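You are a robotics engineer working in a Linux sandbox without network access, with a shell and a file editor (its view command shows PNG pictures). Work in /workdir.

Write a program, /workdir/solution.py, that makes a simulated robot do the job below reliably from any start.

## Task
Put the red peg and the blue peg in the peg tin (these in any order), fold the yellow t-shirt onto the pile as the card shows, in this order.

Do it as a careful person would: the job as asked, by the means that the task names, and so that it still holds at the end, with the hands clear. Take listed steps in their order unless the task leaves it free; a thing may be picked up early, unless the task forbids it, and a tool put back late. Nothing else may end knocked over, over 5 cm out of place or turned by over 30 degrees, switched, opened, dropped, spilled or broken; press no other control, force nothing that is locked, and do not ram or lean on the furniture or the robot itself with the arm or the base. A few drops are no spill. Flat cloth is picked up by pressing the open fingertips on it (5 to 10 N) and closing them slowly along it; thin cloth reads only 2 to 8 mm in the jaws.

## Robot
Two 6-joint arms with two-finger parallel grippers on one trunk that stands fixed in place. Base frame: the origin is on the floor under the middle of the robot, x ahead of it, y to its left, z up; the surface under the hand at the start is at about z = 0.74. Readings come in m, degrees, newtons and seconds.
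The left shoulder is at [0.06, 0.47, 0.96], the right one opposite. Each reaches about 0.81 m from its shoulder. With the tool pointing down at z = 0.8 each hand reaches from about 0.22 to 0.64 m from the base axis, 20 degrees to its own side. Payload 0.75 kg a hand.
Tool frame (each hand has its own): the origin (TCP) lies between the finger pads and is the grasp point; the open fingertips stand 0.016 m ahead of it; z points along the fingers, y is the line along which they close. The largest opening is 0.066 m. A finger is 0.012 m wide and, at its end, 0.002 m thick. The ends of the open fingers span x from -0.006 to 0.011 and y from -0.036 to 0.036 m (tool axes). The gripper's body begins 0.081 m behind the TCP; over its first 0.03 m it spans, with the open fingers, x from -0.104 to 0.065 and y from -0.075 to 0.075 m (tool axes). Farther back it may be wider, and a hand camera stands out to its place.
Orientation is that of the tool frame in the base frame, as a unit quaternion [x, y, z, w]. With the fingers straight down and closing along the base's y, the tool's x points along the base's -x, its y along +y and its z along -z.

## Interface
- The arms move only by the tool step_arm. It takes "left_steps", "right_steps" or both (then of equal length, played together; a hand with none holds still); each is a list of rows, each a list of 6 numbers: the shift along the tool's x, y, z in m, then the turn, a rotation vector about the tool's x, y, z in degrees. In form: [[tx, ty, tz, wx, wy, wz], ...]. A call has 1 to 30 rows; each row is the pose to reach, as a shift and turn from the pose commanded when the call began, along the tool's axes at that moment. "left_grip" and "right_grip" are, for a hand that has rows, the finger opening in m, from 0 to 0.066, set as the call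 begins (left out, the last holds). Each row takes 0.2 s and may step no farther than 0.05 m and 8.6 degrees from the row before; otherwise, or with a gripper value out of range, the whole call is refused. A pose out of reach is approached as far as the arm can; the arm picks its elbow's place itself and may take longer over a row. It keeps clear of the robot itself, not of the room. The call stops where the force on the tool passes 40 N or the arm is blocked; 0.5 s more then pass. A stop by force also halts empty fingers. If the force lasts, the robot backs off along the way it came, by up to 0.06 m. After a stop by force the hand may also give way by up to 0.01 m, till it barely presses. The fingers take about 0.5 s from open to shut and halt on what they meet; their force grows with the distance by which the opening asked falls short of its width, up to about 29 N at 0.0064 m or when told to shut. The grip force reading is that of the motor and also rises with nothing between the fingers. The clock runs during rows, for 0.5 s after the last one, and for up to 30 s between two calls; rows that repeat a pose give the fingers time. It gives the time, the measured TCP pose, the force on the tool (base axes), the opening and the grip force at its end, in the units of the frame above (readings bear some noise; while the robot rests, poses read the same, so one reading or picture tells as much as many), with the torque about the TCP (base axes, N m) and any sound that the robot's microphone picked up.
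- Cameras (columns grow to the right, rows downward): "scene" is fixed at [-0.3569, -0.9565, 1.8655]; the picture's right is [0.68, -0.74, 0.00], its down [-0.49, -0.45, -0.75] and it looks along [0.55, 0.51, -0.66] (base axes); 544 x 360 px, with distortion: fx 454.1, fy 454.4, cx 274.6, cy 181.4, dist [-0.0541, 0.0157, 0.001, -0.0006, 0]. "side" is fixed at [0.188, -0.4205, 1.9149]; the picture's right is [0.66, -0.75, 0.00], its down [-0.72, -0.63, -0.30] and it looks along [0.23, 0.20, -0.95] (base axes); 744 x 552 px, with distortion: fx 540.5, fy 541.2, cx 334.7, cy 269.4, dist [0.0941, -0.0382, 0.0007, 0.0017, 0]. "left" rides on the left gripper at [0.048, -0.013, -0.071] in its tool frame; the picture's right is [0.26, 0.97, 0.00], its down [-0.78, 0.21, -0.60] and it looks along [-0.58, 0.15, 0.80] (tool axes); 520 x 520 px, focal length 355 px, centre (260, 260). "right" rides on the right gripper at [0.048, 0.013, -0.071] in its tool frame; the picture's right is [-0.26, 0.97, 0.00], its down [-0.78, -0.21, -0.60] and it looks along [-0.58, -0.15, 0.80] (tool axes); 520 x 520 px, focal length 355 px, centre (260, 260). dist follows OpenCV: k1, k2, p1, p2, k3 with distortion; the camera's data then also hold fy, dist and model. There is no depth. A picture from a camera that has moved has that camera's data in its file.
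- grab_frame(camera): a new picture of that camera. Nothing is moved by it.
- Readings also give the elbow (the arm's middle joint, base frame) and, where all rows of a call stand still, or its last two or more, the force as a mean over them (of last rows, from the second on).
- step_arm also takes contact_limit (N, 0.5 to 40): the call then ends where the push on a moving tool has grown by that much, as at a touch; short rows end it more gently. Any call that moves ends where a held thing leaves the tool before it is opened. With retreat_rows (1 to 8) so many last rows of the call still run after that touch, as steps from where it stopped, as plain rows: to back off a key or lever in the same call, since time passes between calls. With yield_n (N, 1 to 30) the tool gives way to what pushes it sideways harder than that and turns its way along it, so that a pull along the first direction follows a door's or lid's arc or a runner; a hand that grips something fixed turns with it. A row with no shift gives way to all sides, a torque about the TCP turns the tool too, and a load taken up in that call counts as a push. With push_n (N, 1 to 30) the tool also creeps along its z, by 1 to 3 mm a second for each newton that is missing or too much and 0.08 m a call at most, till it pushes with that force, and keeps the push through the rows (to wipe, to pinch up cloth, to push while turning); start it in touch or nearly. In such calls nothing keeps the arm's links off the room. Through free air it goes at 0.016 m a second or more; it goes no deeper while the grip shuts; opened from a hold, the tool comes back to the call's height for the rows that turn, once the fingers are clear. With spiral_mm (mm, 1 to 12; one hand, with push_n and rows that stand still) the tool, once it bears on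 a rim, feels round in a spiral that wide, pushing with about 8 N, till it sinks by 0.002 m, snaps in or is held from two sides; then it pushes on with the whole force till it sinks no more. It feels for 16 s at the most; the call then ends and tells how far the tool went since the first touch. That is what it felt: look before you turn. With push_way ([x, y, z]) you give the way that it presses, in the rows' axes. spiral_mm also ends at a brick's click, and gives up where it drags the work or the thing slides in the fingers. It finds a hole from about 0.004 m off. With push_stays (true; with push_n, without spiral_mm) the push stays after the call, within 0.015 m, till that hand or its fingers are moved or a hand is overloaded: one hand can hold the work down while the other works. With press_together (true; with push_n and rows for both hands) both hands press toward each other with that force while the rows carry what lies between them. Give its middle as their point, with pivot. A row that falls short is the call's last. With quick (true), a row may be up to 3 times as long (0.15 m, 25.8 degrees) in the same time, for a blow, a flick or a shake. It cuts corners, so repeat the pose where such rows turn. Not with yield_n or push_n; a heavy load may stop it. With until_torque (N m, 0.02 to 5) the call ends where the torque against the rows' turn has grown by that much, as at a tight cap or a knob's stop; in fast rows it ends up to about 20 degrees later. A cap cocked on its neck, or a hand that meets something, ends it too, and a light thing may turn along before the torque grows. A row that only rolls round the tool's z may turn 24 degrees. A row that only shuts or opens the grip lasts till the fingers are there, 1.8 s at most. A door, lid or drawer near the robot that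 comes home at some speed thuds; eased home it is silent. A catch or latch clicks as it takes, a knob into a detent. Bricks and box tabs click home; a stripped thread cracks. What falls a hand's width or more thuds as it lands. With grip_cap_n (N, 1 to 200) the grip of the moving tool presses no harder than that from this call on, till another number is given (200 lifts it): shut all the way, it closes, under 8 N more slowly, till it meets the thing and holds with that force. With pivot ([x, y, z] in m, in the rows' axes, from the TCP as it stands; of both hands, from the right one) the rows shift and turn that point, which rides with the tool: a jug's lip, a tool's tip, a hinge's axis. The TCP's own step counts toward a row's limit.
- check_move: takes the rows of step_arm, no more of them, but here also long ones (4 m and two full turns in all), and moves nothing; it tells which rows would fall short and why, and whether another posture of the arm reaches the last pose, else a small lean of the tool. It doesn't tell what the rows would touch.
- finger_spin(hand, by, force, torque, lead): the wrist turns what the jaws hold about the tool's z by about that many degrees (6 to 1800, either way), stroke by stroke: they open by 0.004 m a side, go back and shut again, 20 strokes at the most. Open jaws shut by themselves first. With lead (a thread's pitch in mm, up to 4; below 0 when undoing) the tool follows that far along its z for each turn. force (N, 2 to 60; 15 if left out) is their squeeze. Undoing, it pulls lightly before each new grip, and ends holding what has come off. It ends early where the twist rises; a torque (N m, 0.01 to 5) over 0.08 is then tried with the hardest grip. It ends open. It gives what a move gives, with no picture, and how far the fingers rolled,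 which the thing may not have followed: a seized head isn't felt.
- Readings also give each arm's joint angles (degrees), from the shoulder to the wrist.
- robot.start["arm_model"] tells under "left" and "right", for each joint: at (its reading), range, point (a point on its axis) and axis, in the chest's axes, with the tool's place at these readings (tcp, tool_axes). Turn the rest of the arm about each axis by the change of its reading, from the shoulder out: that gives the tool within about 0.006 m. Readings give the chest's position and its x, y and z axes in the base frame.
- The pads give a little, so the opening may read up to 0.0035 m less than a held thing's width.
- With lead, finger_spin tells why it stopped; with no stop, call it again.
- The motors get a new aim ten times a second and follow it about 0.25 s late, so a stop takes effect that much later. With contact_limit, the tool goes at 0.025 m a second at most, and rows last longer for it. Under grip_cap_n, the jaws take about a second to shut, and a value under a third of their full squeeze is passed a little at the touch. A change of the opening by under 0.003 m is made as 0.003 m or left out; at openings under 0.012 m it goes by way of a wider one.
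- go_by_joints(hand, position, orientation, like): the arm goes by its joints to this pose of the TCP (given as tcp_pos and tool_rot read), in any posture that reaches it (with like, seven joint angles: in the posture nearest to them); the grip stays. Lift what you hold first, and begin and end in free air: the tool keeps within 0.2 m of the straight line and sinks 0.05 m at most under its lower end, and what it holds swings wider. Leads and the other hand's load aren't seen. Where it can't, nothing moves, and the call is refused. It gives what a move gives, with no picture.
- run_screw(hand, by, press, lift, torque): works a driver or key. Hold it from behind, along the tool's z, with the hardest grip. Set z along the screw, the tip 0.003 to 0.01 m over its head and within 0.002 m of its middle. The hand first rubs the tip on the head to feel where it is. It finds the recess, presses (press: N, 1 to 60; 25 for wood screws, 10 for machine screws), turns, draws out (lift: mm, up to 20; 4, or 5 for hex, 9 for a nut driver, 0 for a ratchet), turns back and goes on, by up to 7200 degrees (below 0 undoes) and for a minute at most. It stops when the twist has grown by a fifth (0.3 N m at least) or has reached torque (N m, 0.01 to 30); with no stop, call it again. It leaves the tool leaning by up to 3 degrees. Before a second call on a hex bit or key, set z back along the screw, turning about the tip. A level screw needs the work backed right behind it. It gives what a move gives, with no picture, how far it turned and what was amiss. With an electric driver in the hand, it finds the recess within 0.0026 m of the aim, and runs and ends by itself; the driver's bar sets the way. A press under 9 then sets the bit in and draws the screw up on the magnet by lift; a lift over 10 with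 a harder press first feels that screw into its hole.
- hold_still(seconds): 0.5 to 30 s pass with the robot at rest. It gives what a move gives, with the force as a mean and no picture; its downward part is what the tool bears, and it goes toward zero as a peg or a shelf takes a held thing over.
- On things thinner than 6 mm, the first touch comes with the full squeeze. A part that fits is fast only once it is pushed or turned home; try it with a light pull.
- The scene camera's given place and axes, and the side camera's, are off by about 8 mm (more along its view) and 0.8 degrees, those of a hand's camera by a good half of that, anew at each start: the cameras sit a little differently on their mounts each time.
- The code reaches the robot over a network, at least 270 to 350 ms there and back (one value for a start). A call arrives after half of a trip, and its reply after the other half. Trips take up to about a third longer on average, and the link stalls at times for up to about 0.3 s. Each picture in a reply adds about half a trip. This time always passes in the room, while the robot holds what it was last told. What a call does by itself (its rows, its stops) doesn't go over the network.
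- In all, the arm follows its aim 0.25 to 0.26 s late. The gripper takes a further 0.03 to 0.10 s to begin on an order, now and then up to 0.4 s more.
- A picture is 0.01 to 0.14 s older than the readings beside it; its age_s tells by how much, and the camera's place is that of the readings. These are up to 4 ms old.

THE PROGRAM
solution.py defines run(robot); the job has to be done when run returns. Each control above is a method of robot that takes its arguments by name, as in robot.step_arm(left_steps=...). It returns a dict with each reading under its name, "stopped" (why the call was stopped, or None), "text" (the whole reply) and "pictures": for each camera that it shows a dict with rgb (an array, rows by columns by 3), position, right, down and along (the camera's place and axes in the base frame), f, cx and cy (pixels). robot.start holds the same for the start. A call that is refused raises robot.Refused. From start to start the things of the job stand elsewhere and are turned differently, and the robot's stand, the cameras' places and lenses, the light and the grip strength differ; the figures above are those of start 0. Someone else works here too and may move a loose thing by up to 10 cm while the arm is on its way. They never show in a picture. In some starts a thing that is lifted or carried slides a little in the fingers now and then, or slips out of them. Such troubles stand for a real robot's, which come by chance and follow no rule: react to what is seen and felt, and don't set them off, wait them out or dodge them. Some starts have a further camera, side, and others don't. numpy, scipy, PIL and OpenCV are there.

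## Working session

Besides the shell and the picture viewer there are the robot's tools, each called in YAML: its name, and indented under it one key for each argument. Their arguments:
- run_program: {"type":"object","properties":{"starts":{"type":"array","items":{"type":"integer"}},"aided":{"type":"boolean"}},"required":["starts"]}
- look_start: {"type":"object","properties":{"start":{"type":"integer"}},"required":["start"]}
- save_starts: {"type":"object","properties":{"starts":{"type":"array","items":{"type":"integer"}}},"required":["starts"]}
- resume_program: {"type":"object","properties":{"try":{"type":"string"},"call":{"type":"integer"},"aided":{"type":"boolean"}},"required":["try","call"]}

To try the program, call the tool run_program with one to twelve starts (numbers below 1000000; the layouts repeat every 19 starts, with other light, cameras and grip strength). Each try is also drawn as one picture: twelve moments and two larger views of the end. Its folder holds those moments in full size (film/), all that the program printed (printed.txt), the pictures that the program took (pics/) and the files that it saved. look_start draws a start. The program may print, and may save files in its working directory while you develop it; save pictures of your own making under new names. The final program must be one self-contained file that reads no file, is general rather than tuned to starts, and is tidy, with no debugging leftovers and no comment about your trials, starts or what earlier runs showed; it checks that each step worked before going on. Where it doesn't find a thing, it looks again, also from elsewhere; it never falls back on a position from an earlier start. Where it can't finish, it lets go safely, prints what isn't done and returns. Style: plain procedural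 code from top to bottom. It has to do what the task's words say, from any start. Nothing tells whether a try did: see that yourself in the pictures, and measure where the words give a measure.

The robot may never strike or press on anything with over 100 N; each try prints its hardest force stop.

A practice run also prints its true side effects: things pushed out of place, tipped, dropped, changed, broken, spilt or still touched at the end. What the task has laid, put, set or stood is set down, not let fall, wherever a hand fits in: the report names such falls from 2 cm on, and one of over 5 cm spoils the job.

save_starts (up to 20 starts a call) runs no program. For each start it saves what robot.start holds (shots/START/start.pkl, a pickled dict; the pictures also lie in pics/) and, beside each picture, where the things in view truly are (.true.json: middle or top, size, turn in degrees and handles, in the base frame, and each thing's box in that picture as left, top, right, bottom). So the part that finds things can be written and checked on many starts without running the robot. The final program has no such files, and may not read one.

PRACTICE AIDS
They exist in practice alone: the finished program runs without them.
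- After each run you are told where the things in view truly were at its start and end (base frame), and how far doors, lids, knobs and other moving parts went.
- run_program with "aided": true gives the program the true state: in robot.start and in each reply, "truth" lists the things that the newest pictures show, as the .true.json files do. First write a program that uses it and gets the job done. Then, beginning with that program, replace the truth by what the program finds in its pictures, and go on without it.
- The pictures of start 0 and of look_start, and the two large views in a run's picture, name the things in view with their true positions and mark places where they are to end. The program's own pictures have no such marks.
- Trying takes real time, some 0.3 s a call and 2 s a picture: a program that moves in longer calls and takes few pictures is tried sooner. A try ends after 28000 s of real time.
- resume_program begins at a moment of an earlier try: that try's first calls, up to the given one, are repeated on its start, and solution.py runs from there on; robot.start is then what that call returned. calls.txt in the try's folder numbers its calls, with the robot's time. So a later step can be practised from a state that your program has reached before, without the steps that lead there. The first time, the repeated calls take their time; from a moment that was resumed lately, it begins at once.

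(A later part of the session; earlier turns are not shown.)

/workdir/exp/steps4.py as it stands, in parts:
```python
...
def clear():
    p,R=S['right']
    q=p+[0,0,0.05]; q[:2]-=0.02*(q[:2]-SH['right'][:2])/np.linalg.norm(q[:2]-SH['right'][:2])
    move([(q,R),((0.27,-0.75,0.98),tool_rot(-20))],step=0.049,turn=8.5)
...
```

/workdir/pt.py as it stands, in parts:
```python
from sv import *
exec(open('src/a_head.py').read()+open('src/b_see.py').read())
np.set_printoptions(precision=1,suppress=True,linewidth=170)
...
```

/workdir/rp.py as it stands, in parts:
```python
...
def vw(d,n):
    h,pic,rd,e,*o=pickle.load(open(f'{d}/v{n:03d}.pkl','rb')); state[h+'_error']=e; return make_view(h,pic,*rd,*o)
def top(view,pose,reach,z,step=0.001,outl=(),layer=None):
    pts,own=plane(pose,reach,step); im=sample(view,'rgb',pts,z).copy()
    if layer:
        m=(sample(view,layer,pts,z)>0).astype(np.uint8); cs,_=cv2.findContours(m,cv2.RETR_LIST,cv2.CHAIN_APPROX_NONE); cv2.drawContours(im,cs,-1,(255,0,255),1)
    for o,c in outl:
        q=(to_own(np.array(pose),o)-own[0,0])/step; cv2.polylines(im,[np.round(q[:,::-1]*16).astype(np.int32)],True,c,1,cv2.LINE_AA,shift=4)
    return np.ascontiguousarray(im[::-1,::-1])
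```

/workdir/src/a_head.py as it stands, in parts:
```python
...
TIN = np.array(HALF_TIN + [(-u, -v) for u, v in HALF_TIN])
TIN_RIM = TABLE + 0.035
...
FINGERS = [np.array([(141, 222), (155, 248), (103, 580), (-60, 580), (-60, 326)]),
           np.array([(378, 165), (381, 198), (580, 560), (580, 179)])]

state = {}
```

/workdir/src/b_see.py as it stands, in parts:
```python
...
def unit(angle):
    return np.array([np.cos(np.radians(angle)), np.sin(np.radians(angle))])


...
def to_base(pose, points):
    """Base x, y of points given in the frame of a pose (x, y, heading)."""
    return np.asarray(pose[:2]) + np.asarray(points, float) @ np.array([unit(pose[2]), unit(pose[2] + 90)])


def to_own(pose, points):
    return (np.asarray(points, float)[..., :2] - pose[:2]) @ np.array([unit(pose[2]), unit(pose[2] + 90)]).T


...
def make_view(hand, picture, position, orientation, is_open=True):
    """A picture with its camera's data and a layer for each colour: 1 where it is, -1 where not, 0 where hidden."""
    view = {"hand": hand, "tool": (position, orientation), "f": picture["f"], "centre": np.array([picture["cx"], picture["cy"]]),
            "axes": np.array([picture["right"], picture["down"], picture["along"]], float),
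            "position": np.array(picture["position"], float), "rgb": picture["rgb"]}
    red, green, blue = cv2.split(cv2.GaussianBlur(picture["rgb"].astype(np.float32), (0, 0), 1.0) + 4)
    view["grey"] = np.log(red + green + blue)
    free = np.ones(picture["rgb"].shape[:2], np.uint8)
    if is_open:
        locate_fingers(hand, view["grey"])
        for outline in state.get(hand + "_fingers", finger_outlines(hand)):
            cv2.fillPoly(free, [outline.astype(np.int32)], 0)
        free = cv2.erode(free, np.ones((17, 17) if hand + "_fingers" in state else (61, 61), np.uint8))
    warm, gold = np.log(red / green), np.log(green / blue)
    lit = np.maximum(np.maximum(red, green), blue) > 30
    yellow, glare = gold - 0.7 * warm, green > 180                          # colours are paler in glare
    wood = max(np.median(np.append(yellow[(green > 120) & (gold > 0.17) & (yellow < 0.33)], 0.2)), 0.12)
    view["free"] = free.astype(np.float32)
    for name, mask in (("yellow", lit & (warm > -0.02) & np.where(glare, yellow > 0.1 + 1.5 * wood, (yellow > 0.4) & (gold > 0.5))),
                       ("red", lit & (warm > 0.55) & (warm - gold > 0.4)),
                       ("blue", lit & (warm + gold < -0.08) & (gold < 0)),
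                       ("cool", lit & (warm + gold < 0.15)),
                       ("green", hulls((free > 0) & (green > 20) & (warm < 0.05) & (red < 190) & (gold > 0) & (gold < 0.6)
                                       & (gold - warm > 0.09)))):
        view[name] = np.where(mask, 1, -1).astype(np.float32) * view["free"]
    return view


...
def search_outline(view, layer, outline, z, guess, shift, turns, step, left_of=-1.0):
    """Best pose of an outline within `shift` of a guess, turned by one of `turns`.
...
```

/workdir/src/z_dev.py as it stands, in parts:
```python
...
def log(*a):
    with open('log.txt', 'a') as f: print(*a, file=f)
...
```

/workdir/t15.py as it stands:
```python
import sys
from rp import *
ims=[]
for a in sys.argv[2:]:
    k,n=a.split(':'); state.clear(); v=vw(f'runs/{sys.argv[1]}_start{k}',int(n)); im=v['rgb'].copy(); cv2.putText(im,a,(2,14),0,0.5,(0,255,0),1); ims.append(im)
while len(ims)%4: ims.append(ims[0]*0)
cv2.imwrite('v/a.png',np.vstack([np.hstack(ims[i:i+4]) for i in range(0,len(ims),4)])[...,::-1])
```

```bash
cd /workdir && head -90 runs/026_start1011/log.txt | cut -c1-190
```

```text
VARIANT 1 {'hv': 0.004, 'cvl': 0.022, 'rise': None, 'knots': [(0.04, 0.025, 3), (0.2, 0.07, -12), (0.4, 0.125, -25), (0.6, 0.145, -25), (0.8, 0.125, -20), (0.93, 0.08, -10), (1, 0.03, 0)], '
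      mv t=2.4 #1 p=[0.3418 0.4301 1.0559] d=[ 2  0 -4] F=[7.7, -2.2, 3.7] gap=0.0659  
      mv t=4.1 #2 p=[ 0.3159 -0.225   1.1338] d=[ 0  2 -6] F=[0.8, 0.8, -2.5] gap=0.0659  
4.1 #3 find_shirt(view) -> [ 0.27  -0.253  2.562]
      mv t=7.8 #4 p=[ 0.5551 -0.4518  0.8544] d=[-5  1 -2] F=[-9.0, -0.5, 0.9] gap=0.0659  
7.8 #5 find_sleeve(view,[ 0.27  -0.253  2.562],-1) -> [ 0.253 -0.243  2.562]
      mv t=11.6 #6 p=[ 0.4407 -0.0733  0.9454] d=[-1 -1  3] F=[-12.0, -12.5, -2.5] gap=0.0659  
      mv t=14.2 #8 p=[ 0.3569 -0.2069  1.1149] d=[ 2  3 -6] F=[9.4, 7.6, 5.1] gap=0.0659  
14.2 #9 find_shirt(view) -> [ 0.269 -0.255  2.496]
ERR right [-0.1716 -2.721   0.5772]
14.2 #9 calibrate[..] -> [ 0.257 -0.237  2.257]
      mv t=17.8 #10 p=[ 0.3399 -0.4299  1.0558] d=[ 0  0 -4] F=[7.0, 1.0, 3.5] gap=0.0659  
      mv t=20.7 #11 p=[0.3946 0.0642 1.0336] d=[0 0 1] F=[-9.9, 12.3, -5.0] gap=0.0659  
      mv t=22.8 #13 p=[0.2709 0.0126 1.0309] d=[ 0 -2 -9] F=[-0.5, 1.3, -4.7] gap=0.0659  
ERR left [-3.5744  2.9301 -3.6105]
      mv t=25.7 #15 p=[0.3316 0.1504 1.0419] d=[ 3 -4 -8] F=[10.3, -12.3, 2.8] gap=0.0659  
25.7 #16 find_tin(view,(0.4400,0.1200),0.3300) -> [ 0.427  0.182 23.059]
      mv t=29.4 #17 p=[0.3967 0.165  0.8421] d=[ 2 -4  6] F=[1.3, -0.8, 2.9] gap=0.0659  
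29.4 #18 find_tin(view,[ 0.427  0.182 23.059],0.1200) -> [ 0.424  0.182 20.862]
29.4 #18 in_tin(view,red,[ 0.424  0.182 20.862]) -> None
29.4 #18 in_tin(view,blue,[ 0.424  0.182 20.862]) -> None
      mv t=33.0 #19 p=[0.3434 0.1446 1.0329] d=[0 2 1] F=[-8.7, 11.3, -4.6] gap=0.0659  
33.0 #20 find_peg(view,red,(0.4400,0.1200),(0.2500,0.3600)) -> [   0.386    0.04  -163.966]
      mv t=36.3 #21 p=[0.3629 0.0311 0.8291] d=[ 1 -2  8] F=[1.4, -2.4, 3.0] gap=0.0659  
36.3 #22 find_peg(view,red,[   0.386    0.04  -163.966],0.1500) -> [   0.377    0.04  -163.735]
      mv t=38.5 #23 p=[0.3779 0.0415 0.807 ] d=[1 1 3] F=[-5.3, 6.5, 2.3] gap=0.0421  
      mv t=39.8 #24 p=[0.3775 0.0398 0.7901] d=[1 1 3] F=[-5.1, 8.6, 1.9] gap=0.0421  
      mv t=41.5 #25 p=[0.3791 0.0373 0.7625] d=[ 3 -2  7] F=[1.1, -1.5, 2.5] gap=0.0421  
41.5 #25 lower_to([0.377 0.04  0.743],#) -> True
      mv t=43.1 #26 p=[0.3792 0.0373 0.7619] d=[ 3 -2  6] F=[0.5, 0.9, 6.1] gap=0.0151  
      mv t=44.8 #27 p=[0.3776 0.0402 0.8193] d=[ -2   3 -16] F=[0.4, -0.1, -5.8] gap=0.0151  
      mv t=46.7 #28 p=[0.3907 0.1673 0.8289] d=[ 0 -2 -7] F=[8.3, -7.7, -3.5] gap=0.0151  
46.7 #29 find_tin(view,[ 0.424  0.182 20.862],0.1200) -> None
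      mv t=49.9 #30 p=[0.3286 0.1543 1.048 ] d=[ 0  0 -2] F=[-6.3, 8.4, -4.7] gap=0.0151  
49.9 #31 find_tin(view,(0.4400,0.1200),0.3300) -> None
      mv t=52.1 #32 p=[0.2832 0.0577 1.0397] d=[-2  2  0] F=[-6.4, 12.9, -5.7] gap=0.0151  
52.1 #33 find_tin(view,(0.4400,0.1200),0.3300) -> [ 0.426  0.182 23.153]
      mv t=55.7 #34 p=[0.3952 0.1644 0.8427] d=[ 1 -3  7] F=[1.1, -1.7, 2.4] gap=0.0151  
55.7 #35 find_tin(view,[ 0.426  0.182 23.153],0.1200) -> None
      mv t=58.8 #36 p=[0.3428 0.2613 1.0444] d=[-1 -2 -7] F=[-0.3, 0.2, -5.4] gap=0.0151  
58.8 #37 find_tin(view,(0.4400,0.1200),0.3300) -> None
      mv t=62.0 #38 p=[ 0.2502 -0.0074  1.0334] d=[1 0 4] F=[-5.7, 15.9, -7.7] gap=0.0151  
62.0 #39 find_tin(view,(0.4400,0.1200),0.3300) -> None
      mv t=64.7 #40 p=[0.4201 0.1398 1.0322] d=[ 1  1 -3] F=[-10.1, 8.8, -5.5] gap=0.0151  
64.7 #41 find_tin(view,(0.4400,0.1200),0.3300) -> [  0.361   0.188 125.279]
      mv t=68.1 #42 p=[0.342  0.2156 0.8348] d=[ 2 -1 -1] F=[4.6, -4.3, -1.7] gap=0.0151  
68.1 #43 find_tin(view,[  0.361   0.188 125.279],0.1200) -> None
      mv t=71.0 #44 p=[0.2509 0.1163 1.0506] d=[0 1 1] F=[-5.8, 9.9, -4.9] gap=0.0151  
71.0 #45 find_tin(view,(0.4400,0.1200),0.3300) -> [ 0.431  0.185 22.871]
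      mv t=74.5 #46 p=[0.4003 0.1682 0.8416] d=[ 2 -3  6] F=[0.1, -2.4, 2.8] gap=0.0151  
74.5 #47 find_tin(view,[ 0.431  0.185 22.871],0.1200) -> None
      mv t=77.6 #48 p=[0.4543 0.2866 1.048 ] d=[-2 -2  0] F=[-13.0, 5.5, -5.8] gap=0.0151  
77.6 #49 find_tin(view,(0.4400,0.1200),0.3300) -> [ 0.425  0.18  23.315]
      mv t=80.6 #50 p=[0.3944 0.1639 0.8437] d=[ 1 -2  8] F=[1.2, -1.4, 3.0] gap=0.0151  
80.6 #51 find_tin(view,[ 0.425  0.18  23.315],0.1200) -> None
      mv t=83.1 #52 p=[0.3767 0.0406 0.823 ] d=[0 0 4] F=[-5.8, 8.1, 2.8] gap=0.0151  
      mv t=84.2 #53 p=[0.3784 0.0381 0.8106] d=[ 1 -2  7] F=[0.7, -0.2, 3.3] gap=0.0151  
      mv t=85.5 #54 p=[0.3781 0.0382 0.791 ] d=[ 2 -3  7] F=[0.7, -0.5, 3.0] gap=0.0151  
      mv t=87.1 #55 p=[0.379  0.0375 0.7675] d=[ 4 -6 15] F=[-0.4, 0.9, 15.2] gap=0.0151  
87.1 #55 lower_to([0.377 0.04  0.743],#) -> False
      mv t=88.6 #56 p=[0.3771 0.0399 0.7571] d=[ 2 -3  5] F=[2.2, -3.1, 2.2] gap=0.0299  
      mv t=90.5 #57 p=[0.3746 0.0444 0.8177] d=[ -3   5 -17] F=[2.2, -2.4, -5.6] gap=0.0299  
90.5 #57 carry_peg([   0.377    0.04  -163.735],[ 0.424  0.182 20.862],1) -> [0.375 0.044 0.818]
      mv t=92.4 #58 p=[0.3918 0.1683 0.8415] d=[ 1 -1  5] F=[1.9, -1.5, 3.9] gap=0.0659  
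92.4 #59 find_tin(view,[ 0.424  0.182 20.862],0.1200) -> [ 0.423  0.181 21.035]
92.4 #59 in_tin(view,red,[ 0.423  0.181 21.035]) -> None
92.4 #59 in_tin(view,blue,[ 0.423  0.181 21.035]) -> None
      mv t=96.1 #60 p=[0.3094 0.08   1.0254] d=[-1  1  0] F=[-7.8, 12.9, -5.0] gap=0.0659  
96.1 #61 find_peg(view,red,(0.4400,0.1200),(0.2500,0.3600)) -> [   0.38     0.04  -160.701]
      mv t=99.7 #62 p=[0.3589 0.0305 0.8282] d=[ 3 -1  7] F=[0.4, -1.4, 2.6] gap=0.0659  
99.7 #63 find_peg(view,red,[   0.38     0.04  -160.701],0.1500) -> [   0.377    0.04  -165.017]
      mv t=101.8 #64 p=[0.3777 0.0412 0.8059] d=[0 2 2] F=[-7.3, 10.4, 3.3] gap=0.0421  
      mv t=103.1 #65 p=[0.3784 0.0396 0.7903] d=[1 1 3] F=[-4.4, 7.5, 2.3] gap=0.0421  
      mv t=104.8 #66 p=[0.3796 0.0372 0.7623] d=[ 3 -1  6] F=[-0.4, -0.2, 3.2] gap=0.0421  
104.8 #66 lower_to([0.377 0.04  0.743],#) -> True
      mv t=106.5 #67 p=[0.3789 0.0374 0.7606] d=[ 2 -1  4] F=[-1.9, 3.4, 3.1] gap=0.0151  
      mv t=108.1 #68 p=[0.3769 0.0414 0.8187] d=[ -2   4 -16] F=[0.8, -0.3, -5.7] gap=0.0151  
      mv t=109.8 #69 p=[0.3914 0.1683 0.8294] d=[ 1 -1 -7] F=[8.9, -7.8, -3.6] gap=0.0151  
109.8 #70 find_tin(view,[ 0.423  0.181 21.035],0.1200) -> None
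      mv t=113.2 #71 p=[0.3289 0.1555 1.048 ] d=[ 0  1 -2] F=[-5.1, 6.3, -5.3] gap=0.0151  
113.2 #72 find_tin(view,(0.4400,0.1200),0.3300) -> None
      mv t=115.3 #73 p=[0.2828 0.0576 1.0404] d=[-3  2  0] F=[-5.9, 12.7, -4.6] gap=0.0151  
115.3 #74 find_tin(view,(0.4400,0.1200),0.3300) -> [ 0.426  0.182 23.261]
      mv t=118.9 #75 p=[0.3954 0.1641 0.842 ] d=[ 1 -4  6] F=[1.7, -0.9, 3.3] gap=0.0151  
118.9 #76 find_tin(view,[ 0.426  0.182 23.261],0.1200) -> None
      mv t=121.8 #77 p=[0.3433 0.2634 1.0432] d=[ 0  0 -8] F=[0.9, -1.0, -4.1] gap=0.0151  
121.8 #78 find_tin(view,(0.4400,0.1200),0.3300) -> None
      mv t=125.1 #79 p=[ 0.2501 -0.0075  1.0307] d=[0 0 1] F=[-5.7, 17.6, -5.7] gap=0.0151  
125.1 #80 find_tin(view,(0.4400,0.1200),0.3300) -> None
      mv t=128.0 #81 p=[0.422  0.1421 1.0298] d=[ 3  3 -5] F=[-7.2, 6.4, -5.2] gap=0.0151  
```

```bash
cd /workdir && python3 t15.py 026 1011:18 1011:29 1011:31 1011:33 1011:35 1011:37 1011:41 1011:47; cat rp.py
```

```text
# replay helper: views from a run folder
import glob,re,pickle,json,numpy as np,cv2
from tools import sheet,save,loadpic
exec(''.join(open(f).read() for f in sorted(glob.glob('/workdir/src/[a-e]_*.py'))))
np.set_printoptions(precision=3,suppress=True,linewidth=170)
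def vw(d,n):
    h,pic,rd,e,*o=pickle.load(open(f'{d}/v{n:03d}.pkl','rb')); state[h+'_error']=e; return make_view(h,pic,*rd,*o)
def top(view,pose,reach,z,step=0.001,outl=(),layer=None):
    pts,own=plane(pose,reach,step); im=sample(view,'rgb',pts,z).copy()
    if layer:
        m=(sample(view,layer,pts,z)>0).astype(np.uint8); cs,_=cv2.findContours(m,cv2.RETR_LIST,cv2.CHAIN_APPROX_NONE); cv2.drawContours(im,cs,-1,(255,0,255),1)
    for o,c in outl:
        q=(to_own(np.array(pose),o)-own[0,0])/step; cv2.polylines(im,[np.round(q[:,::-1]*16).astype(np.int32)],True,c,1,cv2.LINE_AA,shift=4)
    return np.ascontiguousarray(im[::-1,::-1])
```

View /workdir/v/a.png

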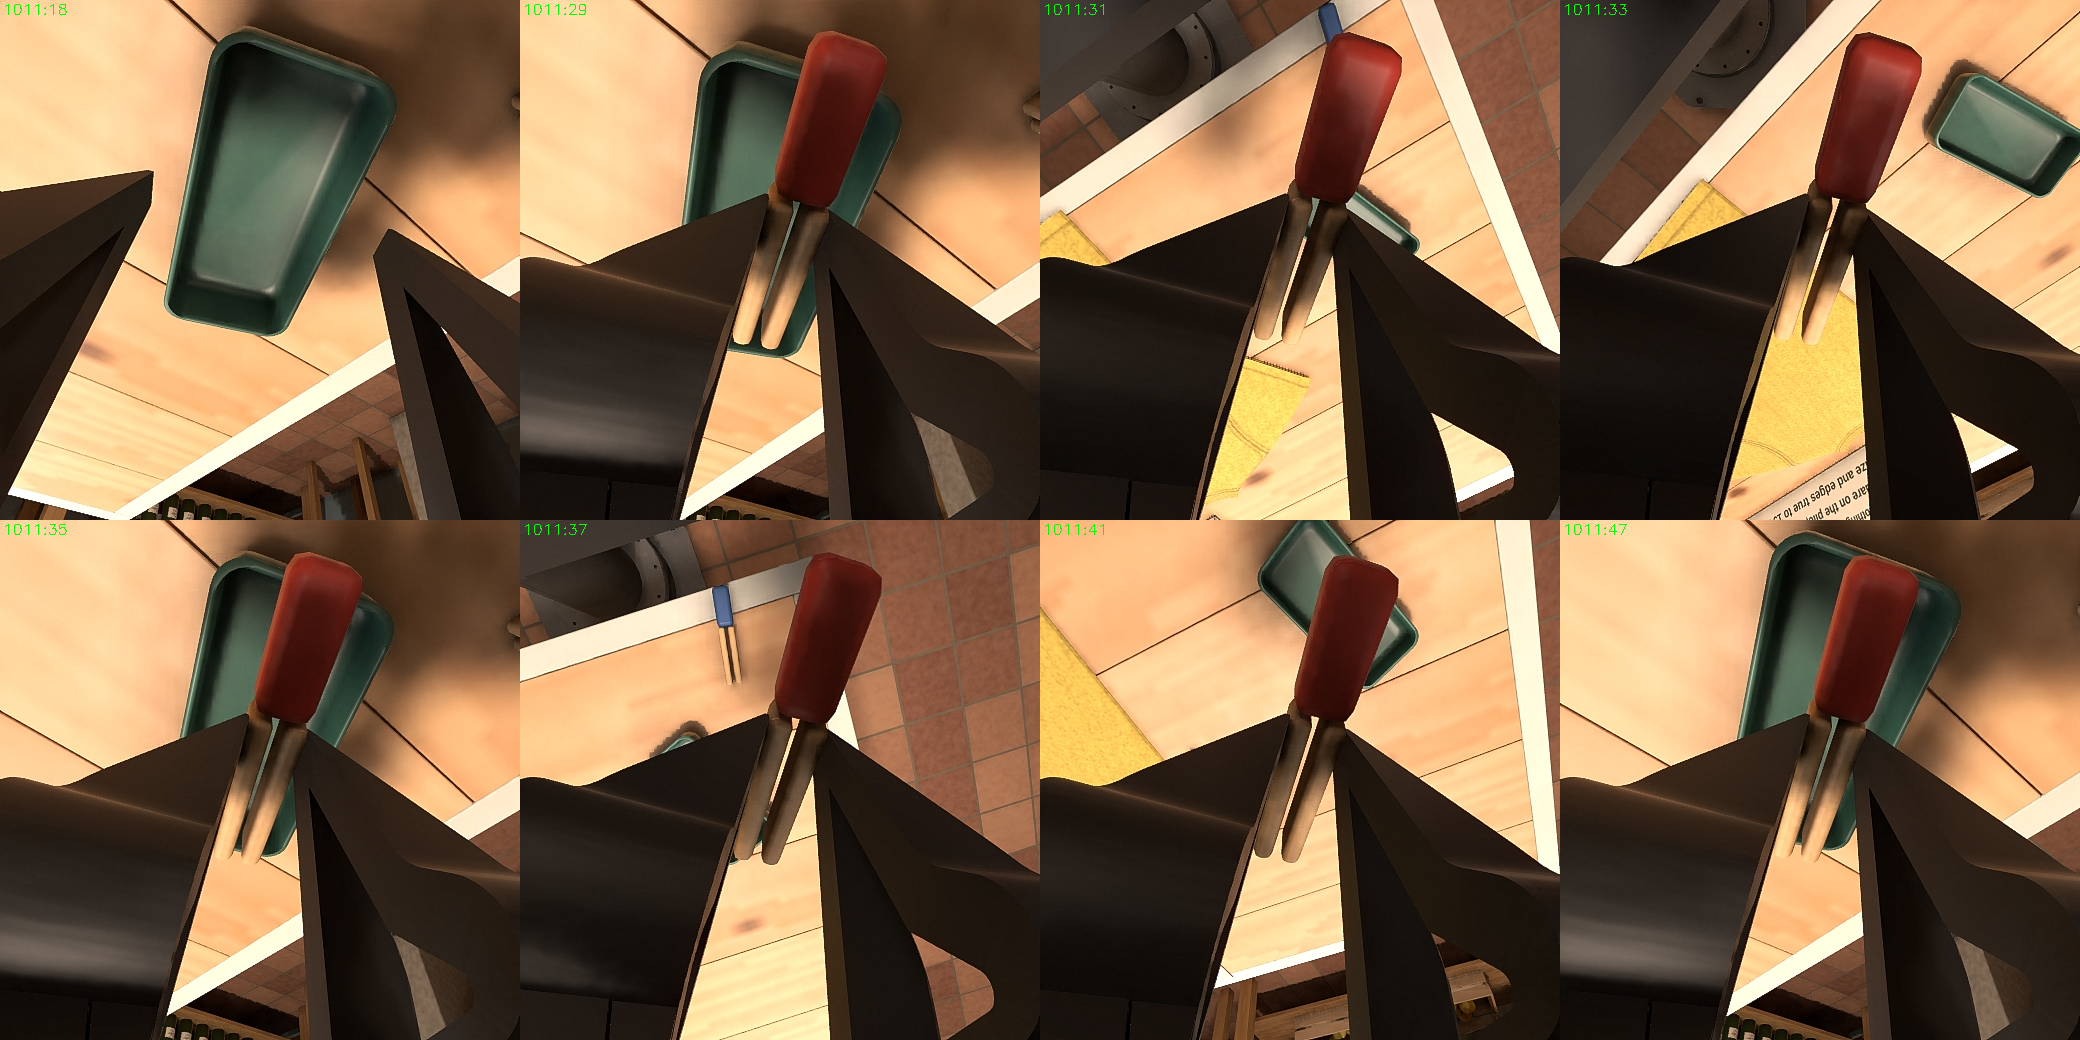

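```bash
cd /workdir && cat > t27.py <<'E'
import sys
from rp import *
HELD=np.array([(-60,255),(220,170),(270,-60),(410,-60),(335,190),(580,360),(580,580),(-60,580)])
ims=[]
for d in sorted(glob.glob('runs/026_start*')):
    L=open(d+'/log.txt').read().split('\n')
    # first closed close view
    n=0
    for f in sorted(glob.glob(d+'/v*.pkl')):
        h,pic,rd,e,o=pickle.load(open(f,'rb'))
        if h=='left' and not o and rd[0][2]<0.87:
            im=pic['rgb'].copy(); cv2.polylines(im,[HELD],True,(0,255,255),1); cv2.putText(im,d[-4:]+f[-7:-4],(2,14),0,0.5,(0,255,0),1); ims.append(cv2.resize(im,(390,390))); break
while len(ims)%4: ims.append(ims[0]*0)
cv2.imwrite('v/a.png',np.vstack([np.hstack(ims[i:i+4]) for i in range(0,len(ims),4)])[...,::-1])
E
python3 t27.py
```

```text
(no output)
```

View /workdir/v/a.png

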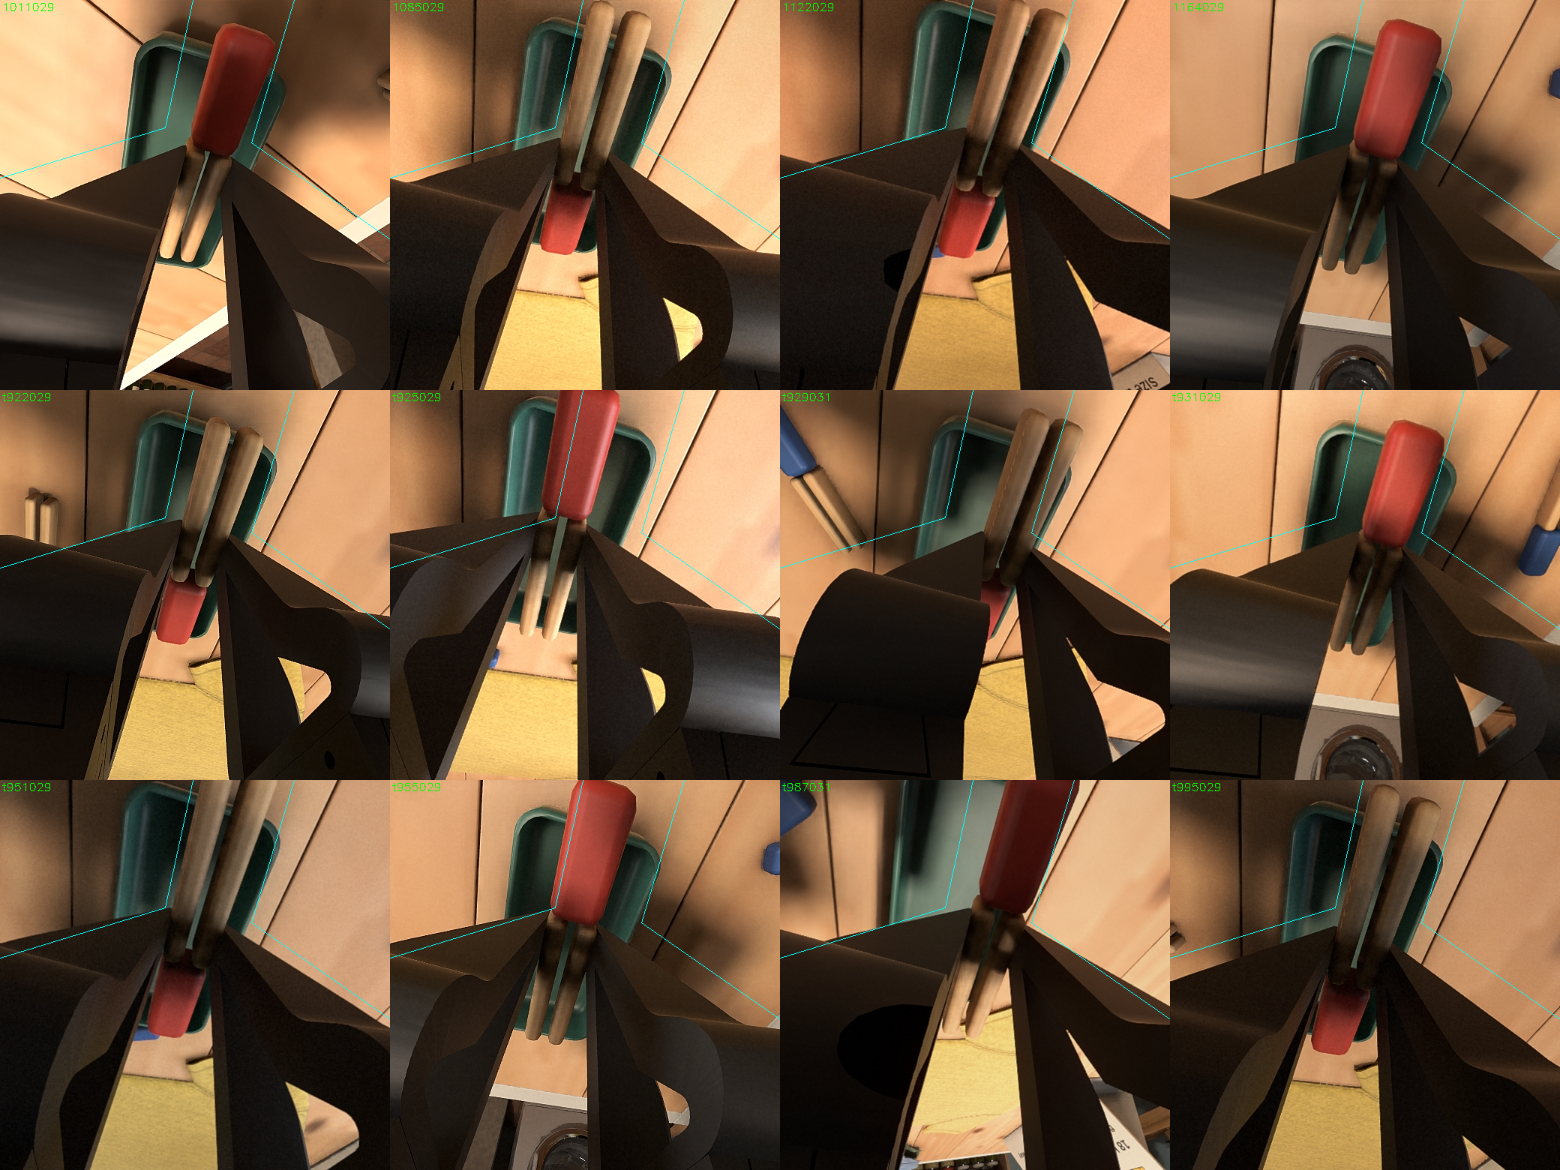

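```bash
cd /workdir && sed -n 14,45p runs/026_start987/log.txt | cut -c1-170; python3 - <<'E'
import pickle,glob
for k in (987,955,922,929):
    print(k)
    prev=None
    for f in sorted(glob.glob(f'runs/026_start{k}/t0[0-6]*.pkl')):
        t=pickle.load(open(f,'rb'))
        if prev is None: print(type(t), str(t)[:600]); prev={}
        break
E
cat t18.py | head -30
```

```text
      mv t=23.1 #13 p=[ 0.3402 -0.0149  1.0028] d=[  0  -2 -12] F=[7.7, -12.1, 0.5] gap=0.066  
ERR left [-3.6447  1.6406  0.7453]
      mv t=26.2 #15 p=[0.3314 0.1499 1.0446] d=[ 2 -4 -5] F=[9.3, -9.9, 2.9] gap=0.066  
26.2 #16 find_tin(view,(0.4400,0.1200),0.3300) -> [ 0.558  0.078 91.582]
      mv t=29.3 #17 p=[0.5521 0.117  0.837 ] d=[-2  1  2] F=[-8.1, 6.6, 1.9] gap=0.066  
29.3 #18 find_tin(view,[ 0.558  0.078 91.582],0.1200) -> [ 0.545  0.071 89.659]
      mv t=30.9 #19 p=[0.5407 0.1066 0.8351] d=[-2 -1  0] F=[-11.4, 8.0, 0.2] gap=0.066  
30.9 #20 find_tin(view,[ 0.545  0.071 89.659],0.1200) -> [ 0.545  0.07  90.559]
30.9 #20 in_tin(view,red,[  0.545   0.07  -89.441]) -> None
30.9 #20 in_tin(view,blue,[  0.545   0.07  -89.441]) -> None
      mv t=34.2 #21 p=[0.3449 0.143  1.0198] d=[  1   0 -12] F=[3.2, -3.8, -2.6] gap=0.066  
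34.2 #22 find_peg(view,red,(0.4400,0.1200),(0.2500,0.3600)) -> [   0.462    0.22  -180.669]
      mv t=37.2 #23 p=[0.4375 0.2147 0.8271] d=[ 0 -5  6] F=[0.3, -0.2, 2.3] gap=0.066  
37.2 #24 find_peg(view,red,[   0.462    0.22  -180.669],0.1500) -> [  0.465   0.211 179.933]
      mv t=39.0 #25 p=[0.4616 0.2085 0.8053] d=[-3 -3  1] F=[-6.6, 5.5, 1.9] gap=0.042  
      mv t=40.3 #26 p=[0.4646 0.2093 0.7917] d=[-2 -4  4] F=[-3.1, 2.2, 2.6] gap=0.042  
      mv t=41.9 #27 p=[0.4667 0.2101 0.7613] d=[ 0 -5  5] F=[0.3, -0.1, 3.8] gap=0.042  
41.9 #27 lower_to([0.465 0.211 0.743],#) -> True
      mv t=43.6 #28 p=[0.4666 0.2103 0.7607] d=[ 0 -5  5] F=[-2.2, 1.2, 4.4] gap=0.015  
      mv t=45.2 #29 p=[0.4627 0.2111 0.8216] d=[ -4   1 -13] F=[1.3, 0.2, -5.3] gap=0.015  
      mv t=48.3 #30 p=[0.5421 0.1072 0.8372] d=[0 0 2] F=[-11.6, 8.4, -0.1] gap=0.015  
48.3 #31 find_tin(view,[  0.545   0.07  -89.441],0.1200) -> None
      mv t=51.3 #32 p=[0.3303 0.1517 1.041 ] d=[ 1 -3 -9] F=[1.5, -1.8, -4.3] gap=0.015  
51.3 #33 find_tin(view,(0.4400,0.1200),0.3300) -> [ 0.557  0.06  96.2  ]
      mv t=54.2 #34 p=[0.5467 0.0951 0.8339] d=[-4 -2 -1] F=[-11.4, 9.2, 0.2] gap=0.015  
54.2 #35 find_tin(view,[ 0.557  0.06  96.2  ],0.1200) -> None
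      mv t=57.4 #36 p=[0.2852 0.0544 1.0319] d=[ 0 -1 -8] F=[-1.1, 0.8, -5.0] gap=0.015  
57.4 #37 find_tin(view,(0.4400,0.1200),0.3300) -> None
      mv t=60.0 #38 p=[0.347  0.2613 1.049 ] d=[ 3 -2 -3] F=[9.0, -6.3, 1.2] gap=0.015  
60.0 #39 find_tin(view,(0.4400,0.1200),0.3300) -> None
      mv t=63.1 #40 p=[ 0.2477 -0.0077  1.031 ] d=[-2  0  2] F=[-6.4, 15.2, -5.4] gap=0.015  
63.1 #41 find_tin(view,(0.4400,0.1200),0.3300) -> None
987
<class 'list'> [{'name': 'red peg', 'centre': [0.461, 0.207, 0.748], 'size': [0.09, 0.016, 0.016], 'yaw': 179.0, 'tilt': 0, 'foot_top_z': [0.74, 0.756]}, {'name': 'wash tin', 'top': [0.545, 0.07, 0.744], 'size': [0.134, 0.064], 'yaw': -90.0}, {'name': 'blue peg', 'centre': [0.437, 0.077, 0.748], 'size': [0.09, 0.016, 0.016], 'yaw': 42.0, 'tilt': 0, 'foot_top_z': [0.74, 0.756]}, {'name': 'yellow t-shirt', 'centre': [0.581, -0.28, 0.742], 'corners': [[0.341, -0.126, 0.742], [0.359, -0.458, 0.742], [0.709, -0.526, 0.743], [0.683, -0.022, 0.743]], 'top_z': 0.748, 'own_corners': [[0.359, -0.458, 0.742], [0.341, -
955
<class 'list'> [{'name': 'red peg', 'centre': [0.276, 0.146, 0.748], 'size': [0.09, 0.016, 0.016], 'yaw': -151.0, 'tilt': 0, 'foot_top_z': [0.74, 0.756]}, {'name': 'wash tin', 'top': [0.395, 0.02, 0.744], 'size': [0.134, 0.064], 'yaw': -90.0}, {'name': 'blue peg', 'centre': [0.255, -0.077, 0.748], 'size': [0.09, 0.016, 0.016], 'yaw': 26.0, 'tilt': 0, 'foot_top_z': [0.74, 0.756]}, {'name': 'yellow t-shirt', 'centre': [0.431, -0.33, 0.742], 'corners': [[0.191, -0.176, 0.742], [0.209, -0.508, 0.742], [0.559, -0.576, 0.743], [0.533, -0.072, 0.743]], 'top_z': 0.748, 'own_corners': [[0.209, -0.508, 0.742], [0.191,
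922
<class 'list'> [{'name': 'red peg', 'centre': [0.363, 0.332, 0.748], 'size': [0.09, 0.016, 0.016], 'yaw': -107.0, 'tilt': 0, 'foot_top_z': [0.74, 0.756]}, {'name': 'wash tin', 'top': [0.445, 0.17, 0.744], 'size': [0.134, 0.064], 'yaw': -90.0}, {'name': 'blue peg', 'centre': [0.348, 0.129, 0.748], 'size': [0.09, 0.016, 0.016], 'yaw': -96.0, 'tilt': 0, 'foot_top_z': [0.74, 0.756]}, {'name': 'yellow t-shirt', 'centre': [0.481, -0.18, 0.742], 'corners': [[0.241, -0.026, 0.742], [0.259, -0.358, 0.742], [0.609, -0.426, 0.743], [0.583, 0.078, 0.743]], 'top_z': 0.748, 'own_corners': [[0.259, -0.358, 0.742], [0.241, 
929
<class 'list'> [{'name': 'red peg', 'centre': [0.328, 0.06, 0.748], 'size': [0.09, 0.016, 0.016], 'yaw': -82.0, 'tilt': 0, 'foot_top_z': [0.74, 0.756]}, {'name': 'wash tin', 'top': [0.495, 0.12, 0.744], 'size': [0.134, 0.064], 'yaw': -90.0}, {'name': 'blue peg', 'centre': [0.392, 0.129, 0.748], 'size': [0.09, 0.016, 0.016], 'yaw': 123.0, 'tilt': 0, 'foot_top_z': [0.74, 0.756]}, {'name': 'yellow t-shirt', 'centre': [0.531, -0.229, 0.742], 'corners': [[0.291, -0.075, 0.742], [0.309, -0.408, 0.742], [0.659, -0.475, 0.743], [0.633, 0.029, 0.743]], 'top_z': 0.748, 'own_corners': [[0.309, -0.408, 0.742], [0.291, -
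import sys
from rp import *
def truth(k):
    T={}
    for f in glob.glob(f'shots/{k%19}/pics/*.true.json'):
        for t in json.load(open(f))['things']: T[t['name']]=t
    c=np.array(T['yellow t-shirt']['own_corners'])[:,:2]; hem=(c[0]+c[1])/2
    return T,np.array([*hem,bearing(c[1]-c[0])-90]),np.array([*T['peg tin']['centre'][:2],T['peg tin']['yaw']])
def dense(o): return np.concatenate([np.linspace(a,b,int(np.linalg.norm(b-a)/0.004)+2)[:-1] for a,b in zip(o,np.roll(o,-1,0))])
RT=np.array([(sx*(0.06+0.01*np.cos(a)),sy*(0.025+0.01*np.sin(a))) for sx,sy,r in ((1,1,1),(-1,1,-1),(-1,-1,1),(1,-1,-1)) for a in np.linspace(0,np.pi/2,4)[::r]])
def dist(v,l):
    m=(v[l]>0).astype(np.uint8)
    if l=='green':
        cs,_=cv2.findContours(m,cv2.RETR_EXTERNAL,cv2.CHAIN_APPROX_NONE); m=cv2.drawContours(m*0,[c for c in cs if cv2.contourArea(c)>800],-1,1,-1)
    return cv2.distanceTransform(m,cv2.DIST_L2,5)-cv2.distanceTransform(1-m,cv2.DIST_L2,5)
def fit(views,shirt,tin):
    for v in views: v['dy']=dist(v,'yellow'); v['dg']=dist(v,'green'); v['clear']=cv2.erode(v['free'],np.ones((9,9)),borderValue=0)
    S=to_base(shirt,dense(SHIRT))[None]; N=to_base(tin,dense(RT))[None]
    def mis(x):
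        state['left_error']=x[:3]; r=[]
        for v in views:
            for l,P,z in (('dy',S,TABLE+.002),('dg',N,TIN_RIM)):
                P=P-x[3:5]*.004; z=z-x[5]*.004
                r.append(sample(v,l,P,z)[0]*(sample(v,'clear',P,z)[0]>.99))
        return np.concatenate(r+[0.1*x])
    J=lambda x:np.stack([mis(x+d)-mis(x-d) for d in .1*np.eye(6)],1)/.2
    best=None
    for x0 in ([0,0,0],[3,0,0],[-3,0,0],[0,3,0],[0,-3,0]):
        f=least_squares(mis,np.r_[x0,0,0,0.],J,loss='cauchy',f_scale=15,max_nfev=30); f=least_squares(mis,f.x,J,loss='cauchy',f_scale=2,max_nfev=30)
        if best is None or f.cost<best.cost: best=f
```

```bash
cd /workdir && python3 - <<'E'
import re
s=open('src/a_head.py').read()
s=s.replace('''           np.array([(378, 165), (381, 198), (580, 560), (580, 179)])]
''','''           np.array([(378, 165), (381, 198), (580, 560), (580, 179)])]
# What the left hand's fingers and a peg between them hide of its picture.
HELD_PEG = np.array([(-60, 250), (205, 165), (240, -60), (440, -60), (365, 190), (580, 340), (580, 580), (-60, 580)])
''')
open('src/a_head.py','w').write(s)
s=open('src/b_see.py').read()
s=s.replace('''        free = cv2.erode(free, np.ones((17, 17) if hand + "_fingers" in state else (61, 61), np.uint8))
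''','''        free = cv2.erode(free, np.ones((17, 17) if hand + "_fingers" in state else (61, 61), np.uint8))
    else:
        cv2.fillPoly(free, [HELD_PEG.astype(np.int32)], 0)
''')
open('src/b_see.py','w').write(s)
E
cat > t28.py <<'E'
import sys
from rp import *
ims=[]
for d in sorted(glob.glob('runs/026_start*')):
    L=open(d+'/log.txt').read()
    state.clear(); out=[]
    for f in sorted(glob.glob(d+'/v*.pkl'))[:60]:
        n=int(f[-7:-4]); h,pic,rd,e,o=pickle.load(open(f,'rb'))
        if h!='left': continue
        if o:
            v=vw(d,n); m=re.search(rf'#{n} in_tin\(view,red,\[(.*?)\]',L)
            if m: tin=np.array(m.group(1).split(),float); was_open=True; ov=v
        elif rd[0][2]<0.87 and was_open:
            was_open=False
            v=vw(d,n)
            p,a,s=search_outline(v,'green',TIN,TIN_RIM,tin,0.008,[0],0.001)
            bad=[search_outline(v,'green',TIN,TIN_RIM,tin+[*(r*unit(t)),0],0.008,[0],0.001)[1] for r in (0.02,0.04) for t in range(0,360,45)]
            print(d[-4:],n,(to_own(tin,p)*1000).round(),round(a,2),round(s,2),np.round(bad,2))
            if not out: out=1; ims.append(top(v,tin,(0.11,0.07),TIN_RIM,0.0005,[(to_base(tin,TIN),(255,0,0))],'green'))
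while len(ims)%6: ims.append(ims[0]*0)
cv2.imwrite('v/a.png',np.vstack([np.hstack(ims[i:i+6]) for i in range(0,len(ims),6)])[...,::-1])
E
python3 t28.py
```

```text
1011 29 [1. 1.] 0.99 0.14 [0.9  0.91 0.42 0.51 0.88 0.87 0.62 0.64 0.53 0.96 0.53 0.13 0.55 0.58 0.01 0.28]
1011 70 [2. 1.] 0.98 0.14 [ 0.91  0.92  0.47  0.54  0.88  0.84  0.57  0.61  0.45  0.85  0.5   0.12  0.59  0.56 -0.02  0.26]
1011 111 [2. 1.] 0.96 0.14 [ 0.92  0.92  0.44  0.49  0.84  0.83  0.6   0.65  0.57  0.99  0.51  0.1   0.5   0.59 -0.02  0.3 ]
1011 152 [2. 0.] 0.99 0.14 [0.91 0.92 0.4  0.54 0.9  0.89 0.6  0.65 0.42 0.87 0.48 0.18 0.64 0.57 0.02 0.27]
1085 29 [ 2. -0.] 0.99 0.14 [0.39 0.75 0.93 0.68 0.55 0.76 0.89 0.73 0.27 0.01 0.92 0.2  0.13 0.35 0.62 0.72]
1085 68 [2. 1.] 0.99 0.14 [0.47 0.8  0.91 0.63 0.52 0.72 0.89 0.77 0.28 0.08 0.91 0.17 0.14 0.33 0.61 0.75]
1085 107 [2. 1.] 0.99 0.14 [0.47 0.8  0.92 0.64 0.51 0.72 0.89 0.76 0.28 0.06 0.92 0.19 0.12 0.33 0.62 0.71]
1085 146 [-3.  1.] 0.99 0.14 [0.61 0.79 0.87 0.7  0.52 0.72 0.85 0.66 0.22 0.31 0.49 0.81 0.3  0.11 0.85 0.21]
1122 29 [-1. -1.] 0.99 0.16 [ 0.39  0.78  0.98  0.7   0.47  0.71  0.9   0.74  0.19 -0.08  0.97  0.21  0.02  0.33  0.69  0.52]
1122 68 [-1. -1.] 0.99 0.16 [ 0.4   0.79  0.99  0.71  0.49  0.7   0.89  0.74  0.18 -0.09  0.98  0.23  0.03  0.33  0.68  0.52]
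1122 107 [-2. -0.] 0.99 0.15 [ 0.34  0.72  0.97  0.73  0.52  0.75  0.9   0.68  0.18 -0.13  0.96  0.24  0.05  0.34  0.69  0.55]
1122 146 [ 4. -1.] 0.99 0.16 [ 0.59  0.81  0.9   0.6   0.3   0.59  0.93  0.78  0.06  0.34  0.63  0.57  0.1  -0.23  0.91  0.27]
1164 29 [-4. -3.] 0.99 0.14 [0.51 0.68 0.93 0.88 0.54 0.82 0.89 0.58 0.12 0.35 0.63 0.84 0.3  0.12 0.86 0.1 ]
1164 66 [-1. -1.] 0.99 0.14 [0.54 0.74 0.89 0.77 0.44 0.77 0.9  0.66 0.15 0.35 0.09 0.85 0.3  0.06 0.89 0.16]
1164 103 [-2. -1.] 1.0 0.14 [0.55 0.74 0.89 0.77 0.43 0.77 0.9  0.66 0.16 0.35 0.08 0.86 0.3  0.06 0.88 0.16]
1164 158 [-2. -1.] 0.99 0.14 [0.54 0.72 0.88 0.78 0.45 0.8  0.91 0.65 0.16 0.35 0.09 0.84 0.3  0.09 0.89 0.15]
t922 29 [2. 1.] 0.99 0.14 [0.47 0.79 0.91 0.62 0.53 0.72 0.9  0.76 0.3  0.09 0.91 0.17 0.13 0.34 0.64 0.7 ]
t922 78 [1. 1.] 0.99 0.14 [0.53 0.79 0.92 0.62 0.52 0.71 0.88 0.75 0.3  0.08 0.91 0.19 0.13 0.32 0.6  0.72]
t922 117 [2. 1.] 0.99 0.13 [0.46 0.79 0.89 0.65 0.56 0.74 0.89 0.76 0.33 0.16 0.88 0.13 0.18 0.36 0.61 0.82]
t922 154 [1. 1.] 0.99 0.14 [0.51 0.78 0.9  0.63 0.54 0.72 0.87 0.74 0.3  0.1  0.9  0.18 0.16 0.33 0.58 0.76]
t925 29 [1. 1.] 0.89 0.15 [0.52 0.71 0.84 0.57 0.43 0.6  0.75 0.66 0.31 0.06 0.84 0.21 0.05 0.25 0.47 0.64]
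t925 68 [2. 1.] 0.88 0.15 [0.5  0.69 0.82 0.54 0.45 0.61 0.76 0.66 0.32 0.13 0.82 0.2  0.06 0.24 0.47 0.62]
t925 109 [2. 1.] 0.88 0.15 [0.54 0.72 0.83 0.55 0.44 0.6  0.77 0.68 0.3  0.1  0.83 0.19 0.04 0.24 0.46 0.62]
t925 146 [2. 1.] 0.86 0.15 [ 0.51  0.69  0.79  0.53  0.42  0.59  0.74  0.67  0.31  0.02  0.8   0.16 -0.01  0.24  0.06  0.81]
t929 31 [2. 1.] 0.99 0.14 [0.5  0.66 0.9  0.69 0.56 0.76 0.95 0.68 0.27 0.06 0.83 0.15 0.11 0.44 0.79 0.79]
t929 68 [2. 1.] 0.98 0.13 [0.51 0.67 0.89 0.69 0.57 0.76 0.95 0.68 0.27 0.07 0.81 0.14 0.13 0.46 0.8  0.84]
t929 105 [3. 1.] 0.97 0.13 [0.52 0.65 0.88 0.69 0.56 0.77 0.96 0.69 0.25 0.05 0.81 0.14 0.11 0.45 0.81 0.78]
t929 142 [3. 1.] 0.96 0.14 [0.5  0.63 0.87 0.69 0.55 0.76 0.96 0.68 0.24 0.01 0.8  0.15 0.08 0.44 0.83 0.72]
t931 29 [-5. -4.] 0.98 0.13 [0.43 0.56 0.93 0.92 0.6  0.82 0.88 0.52 0.04 0.34 0.65 0.8  0.32 0.18 0.83 0.05]
t931 68 [-2.  0.] 0.99 0.14 [0.56 0.74 0.9  0.76 0.41 0.75 0.92 0.69 0.15 0.36 0.2  0.8  0.32 0.09 0.9  0.17]
t931 107 [-2.  0.] 0.99 0.14 [0.55 0.73 0.91 0.77 0.42 0.74 0.93 0.68 0.13 0.36 0.67 0.75 0.31 0.07 0.91 0.17]
t931 148 [6. 3.] 0.96 0.12 [0.57 0.74 0.82 0.61 0.55 0.66 0.92 0.84 0.36 0.14 0.7  0.1  0.17 0.46 0.76 0.97]
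t951 29 [-0. -1.] 0.99 0.16 [ 0.51  0.82  0.97  0.7   0.49  0.69  0.85  0.73  0.2  -0.08  0.98  0.26  0.05  0.31  0.59  0.58]
t951 70 [-1. -1.] 0.99 0.15 [ 0.52  0.81  0.97  0.7   0.49  0.7   0.86  0.72  0.2  -0.07  0.98  0.27  0.06  0.31  0.6   0.55]
t951 111 [-0. -1.] 0.99 0.16 [ 0.5   0.82  0.98  0.71  0.5   0.68  0.86  0.74  0.19 -0.09  0.99  0.27  0.06  0.31  0.63  0.53]
t951 152 [ 3. -1.] 0.99 0.16 [ 0.58  0.81  0.88  0.67  0.37  0.7   0.94  0.76  0.05  0.3   0.54  0.61  0.13 -0.18  0.94  0.29]
t955 29 [-4. -2.] 0.98 0.14 [0.54 0.69 0.9  0.82 0.62 0.77 0.87 0.59 0.13 0.3  0.55 0.73 0.28 0.08 0.87 0.19]
t955 66 [-1.  0.] 0.99 0.15 [0.56 0.74 0.84 0.7  0.55 0.73 0.89 0.65 0.16 0.29 0.5  0.7  0.28 0.05 0.88 0.26]
t955 103 [0. 0.] 0.99 0.15 [0.56 0.72 0.83 0.68 0.55 0.74 0.89 0.65 0.17 0.28 0.49 0.72 0.29 0.06 0.88 0.26]
t955 146 [0. 0.] 0.99 0.15 [ 0.54  0.73  0.83  0.7   0.5   0.76  0.94  0.72  0.09  0.29  0.53  0.67  0.24 -0.09  0.94  0.29]
t987 31 [3. 8.] 0.99 0.16 [ 0.82  0.98  0.96  0.52  0.31  0.48  0.92  0.97  0.12  0.22  0.96  0.05 -0.36  0.16  0.65  0.38]
t987 66 [-8.  1.] 0.99 0.16 [ 0.51  0.77  0.98  0.74  0.53  0.72  0.96  0.79  0.15 -0.08  0.99  0.31 -0.01  0.31  0.68  0.4 ]
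t987 101 [-8.  1.] 0.99 0.16 [ 0.52  0.78  0.98  0.74  0.52  0.71  0.96  0.79  0.17 -0.08  0.99  0.31 -0.01  0.31  0.67  0.41]
t987 137 [-1.  8.] 0.93 0.15 [ 0.93  0.94  0.77  0.32  0.26  0.36  0.77  0.88  0.4   0.35 -0.27  0.74  0.26  0.04  0.76  0.45]
t987 173 [ 4. -0.] 0.99 0.15 [ 0.39  0.66  0.92  0.76  0.55  0.76  0.91  0.72  0.19 -0.18  0.9   0.27 -0.09  0.34  0.65  0.53]
t995 29 [0. 0.] 0.98 0.15 [ 0.52  0.79  0.89  0.64  0.56  0.74  0.84  0.72  0.27  0.05  0.89  0.2   0.16  0.3  -0.23  0.83]
t995 68 [-2. -1.] 0.98 0.14 [ 0.49  0.81  0.9   0.61  0.53  0.73  0.88  0.78  0.27  0.07  0.89  0.15  0.15  0.33 -0.07  0.83]
t995 107 [-1. -0.] 0.98 0.15 [ 0.47  0.79  0.9   0.65  0.56  0.75  0.85  0.73  0.26  0.01  0.9   0.2   0.15  0.31 -0.18  0.83]
t995 146 [ 4. -2.] 0.99 0.15 [ 0.64  0.84  0.9   0.66  0.33  0.65  0.89  0.74  0.19  0.34 -0.08  0.72  0.23 -0.07  0.89  0.23]
```

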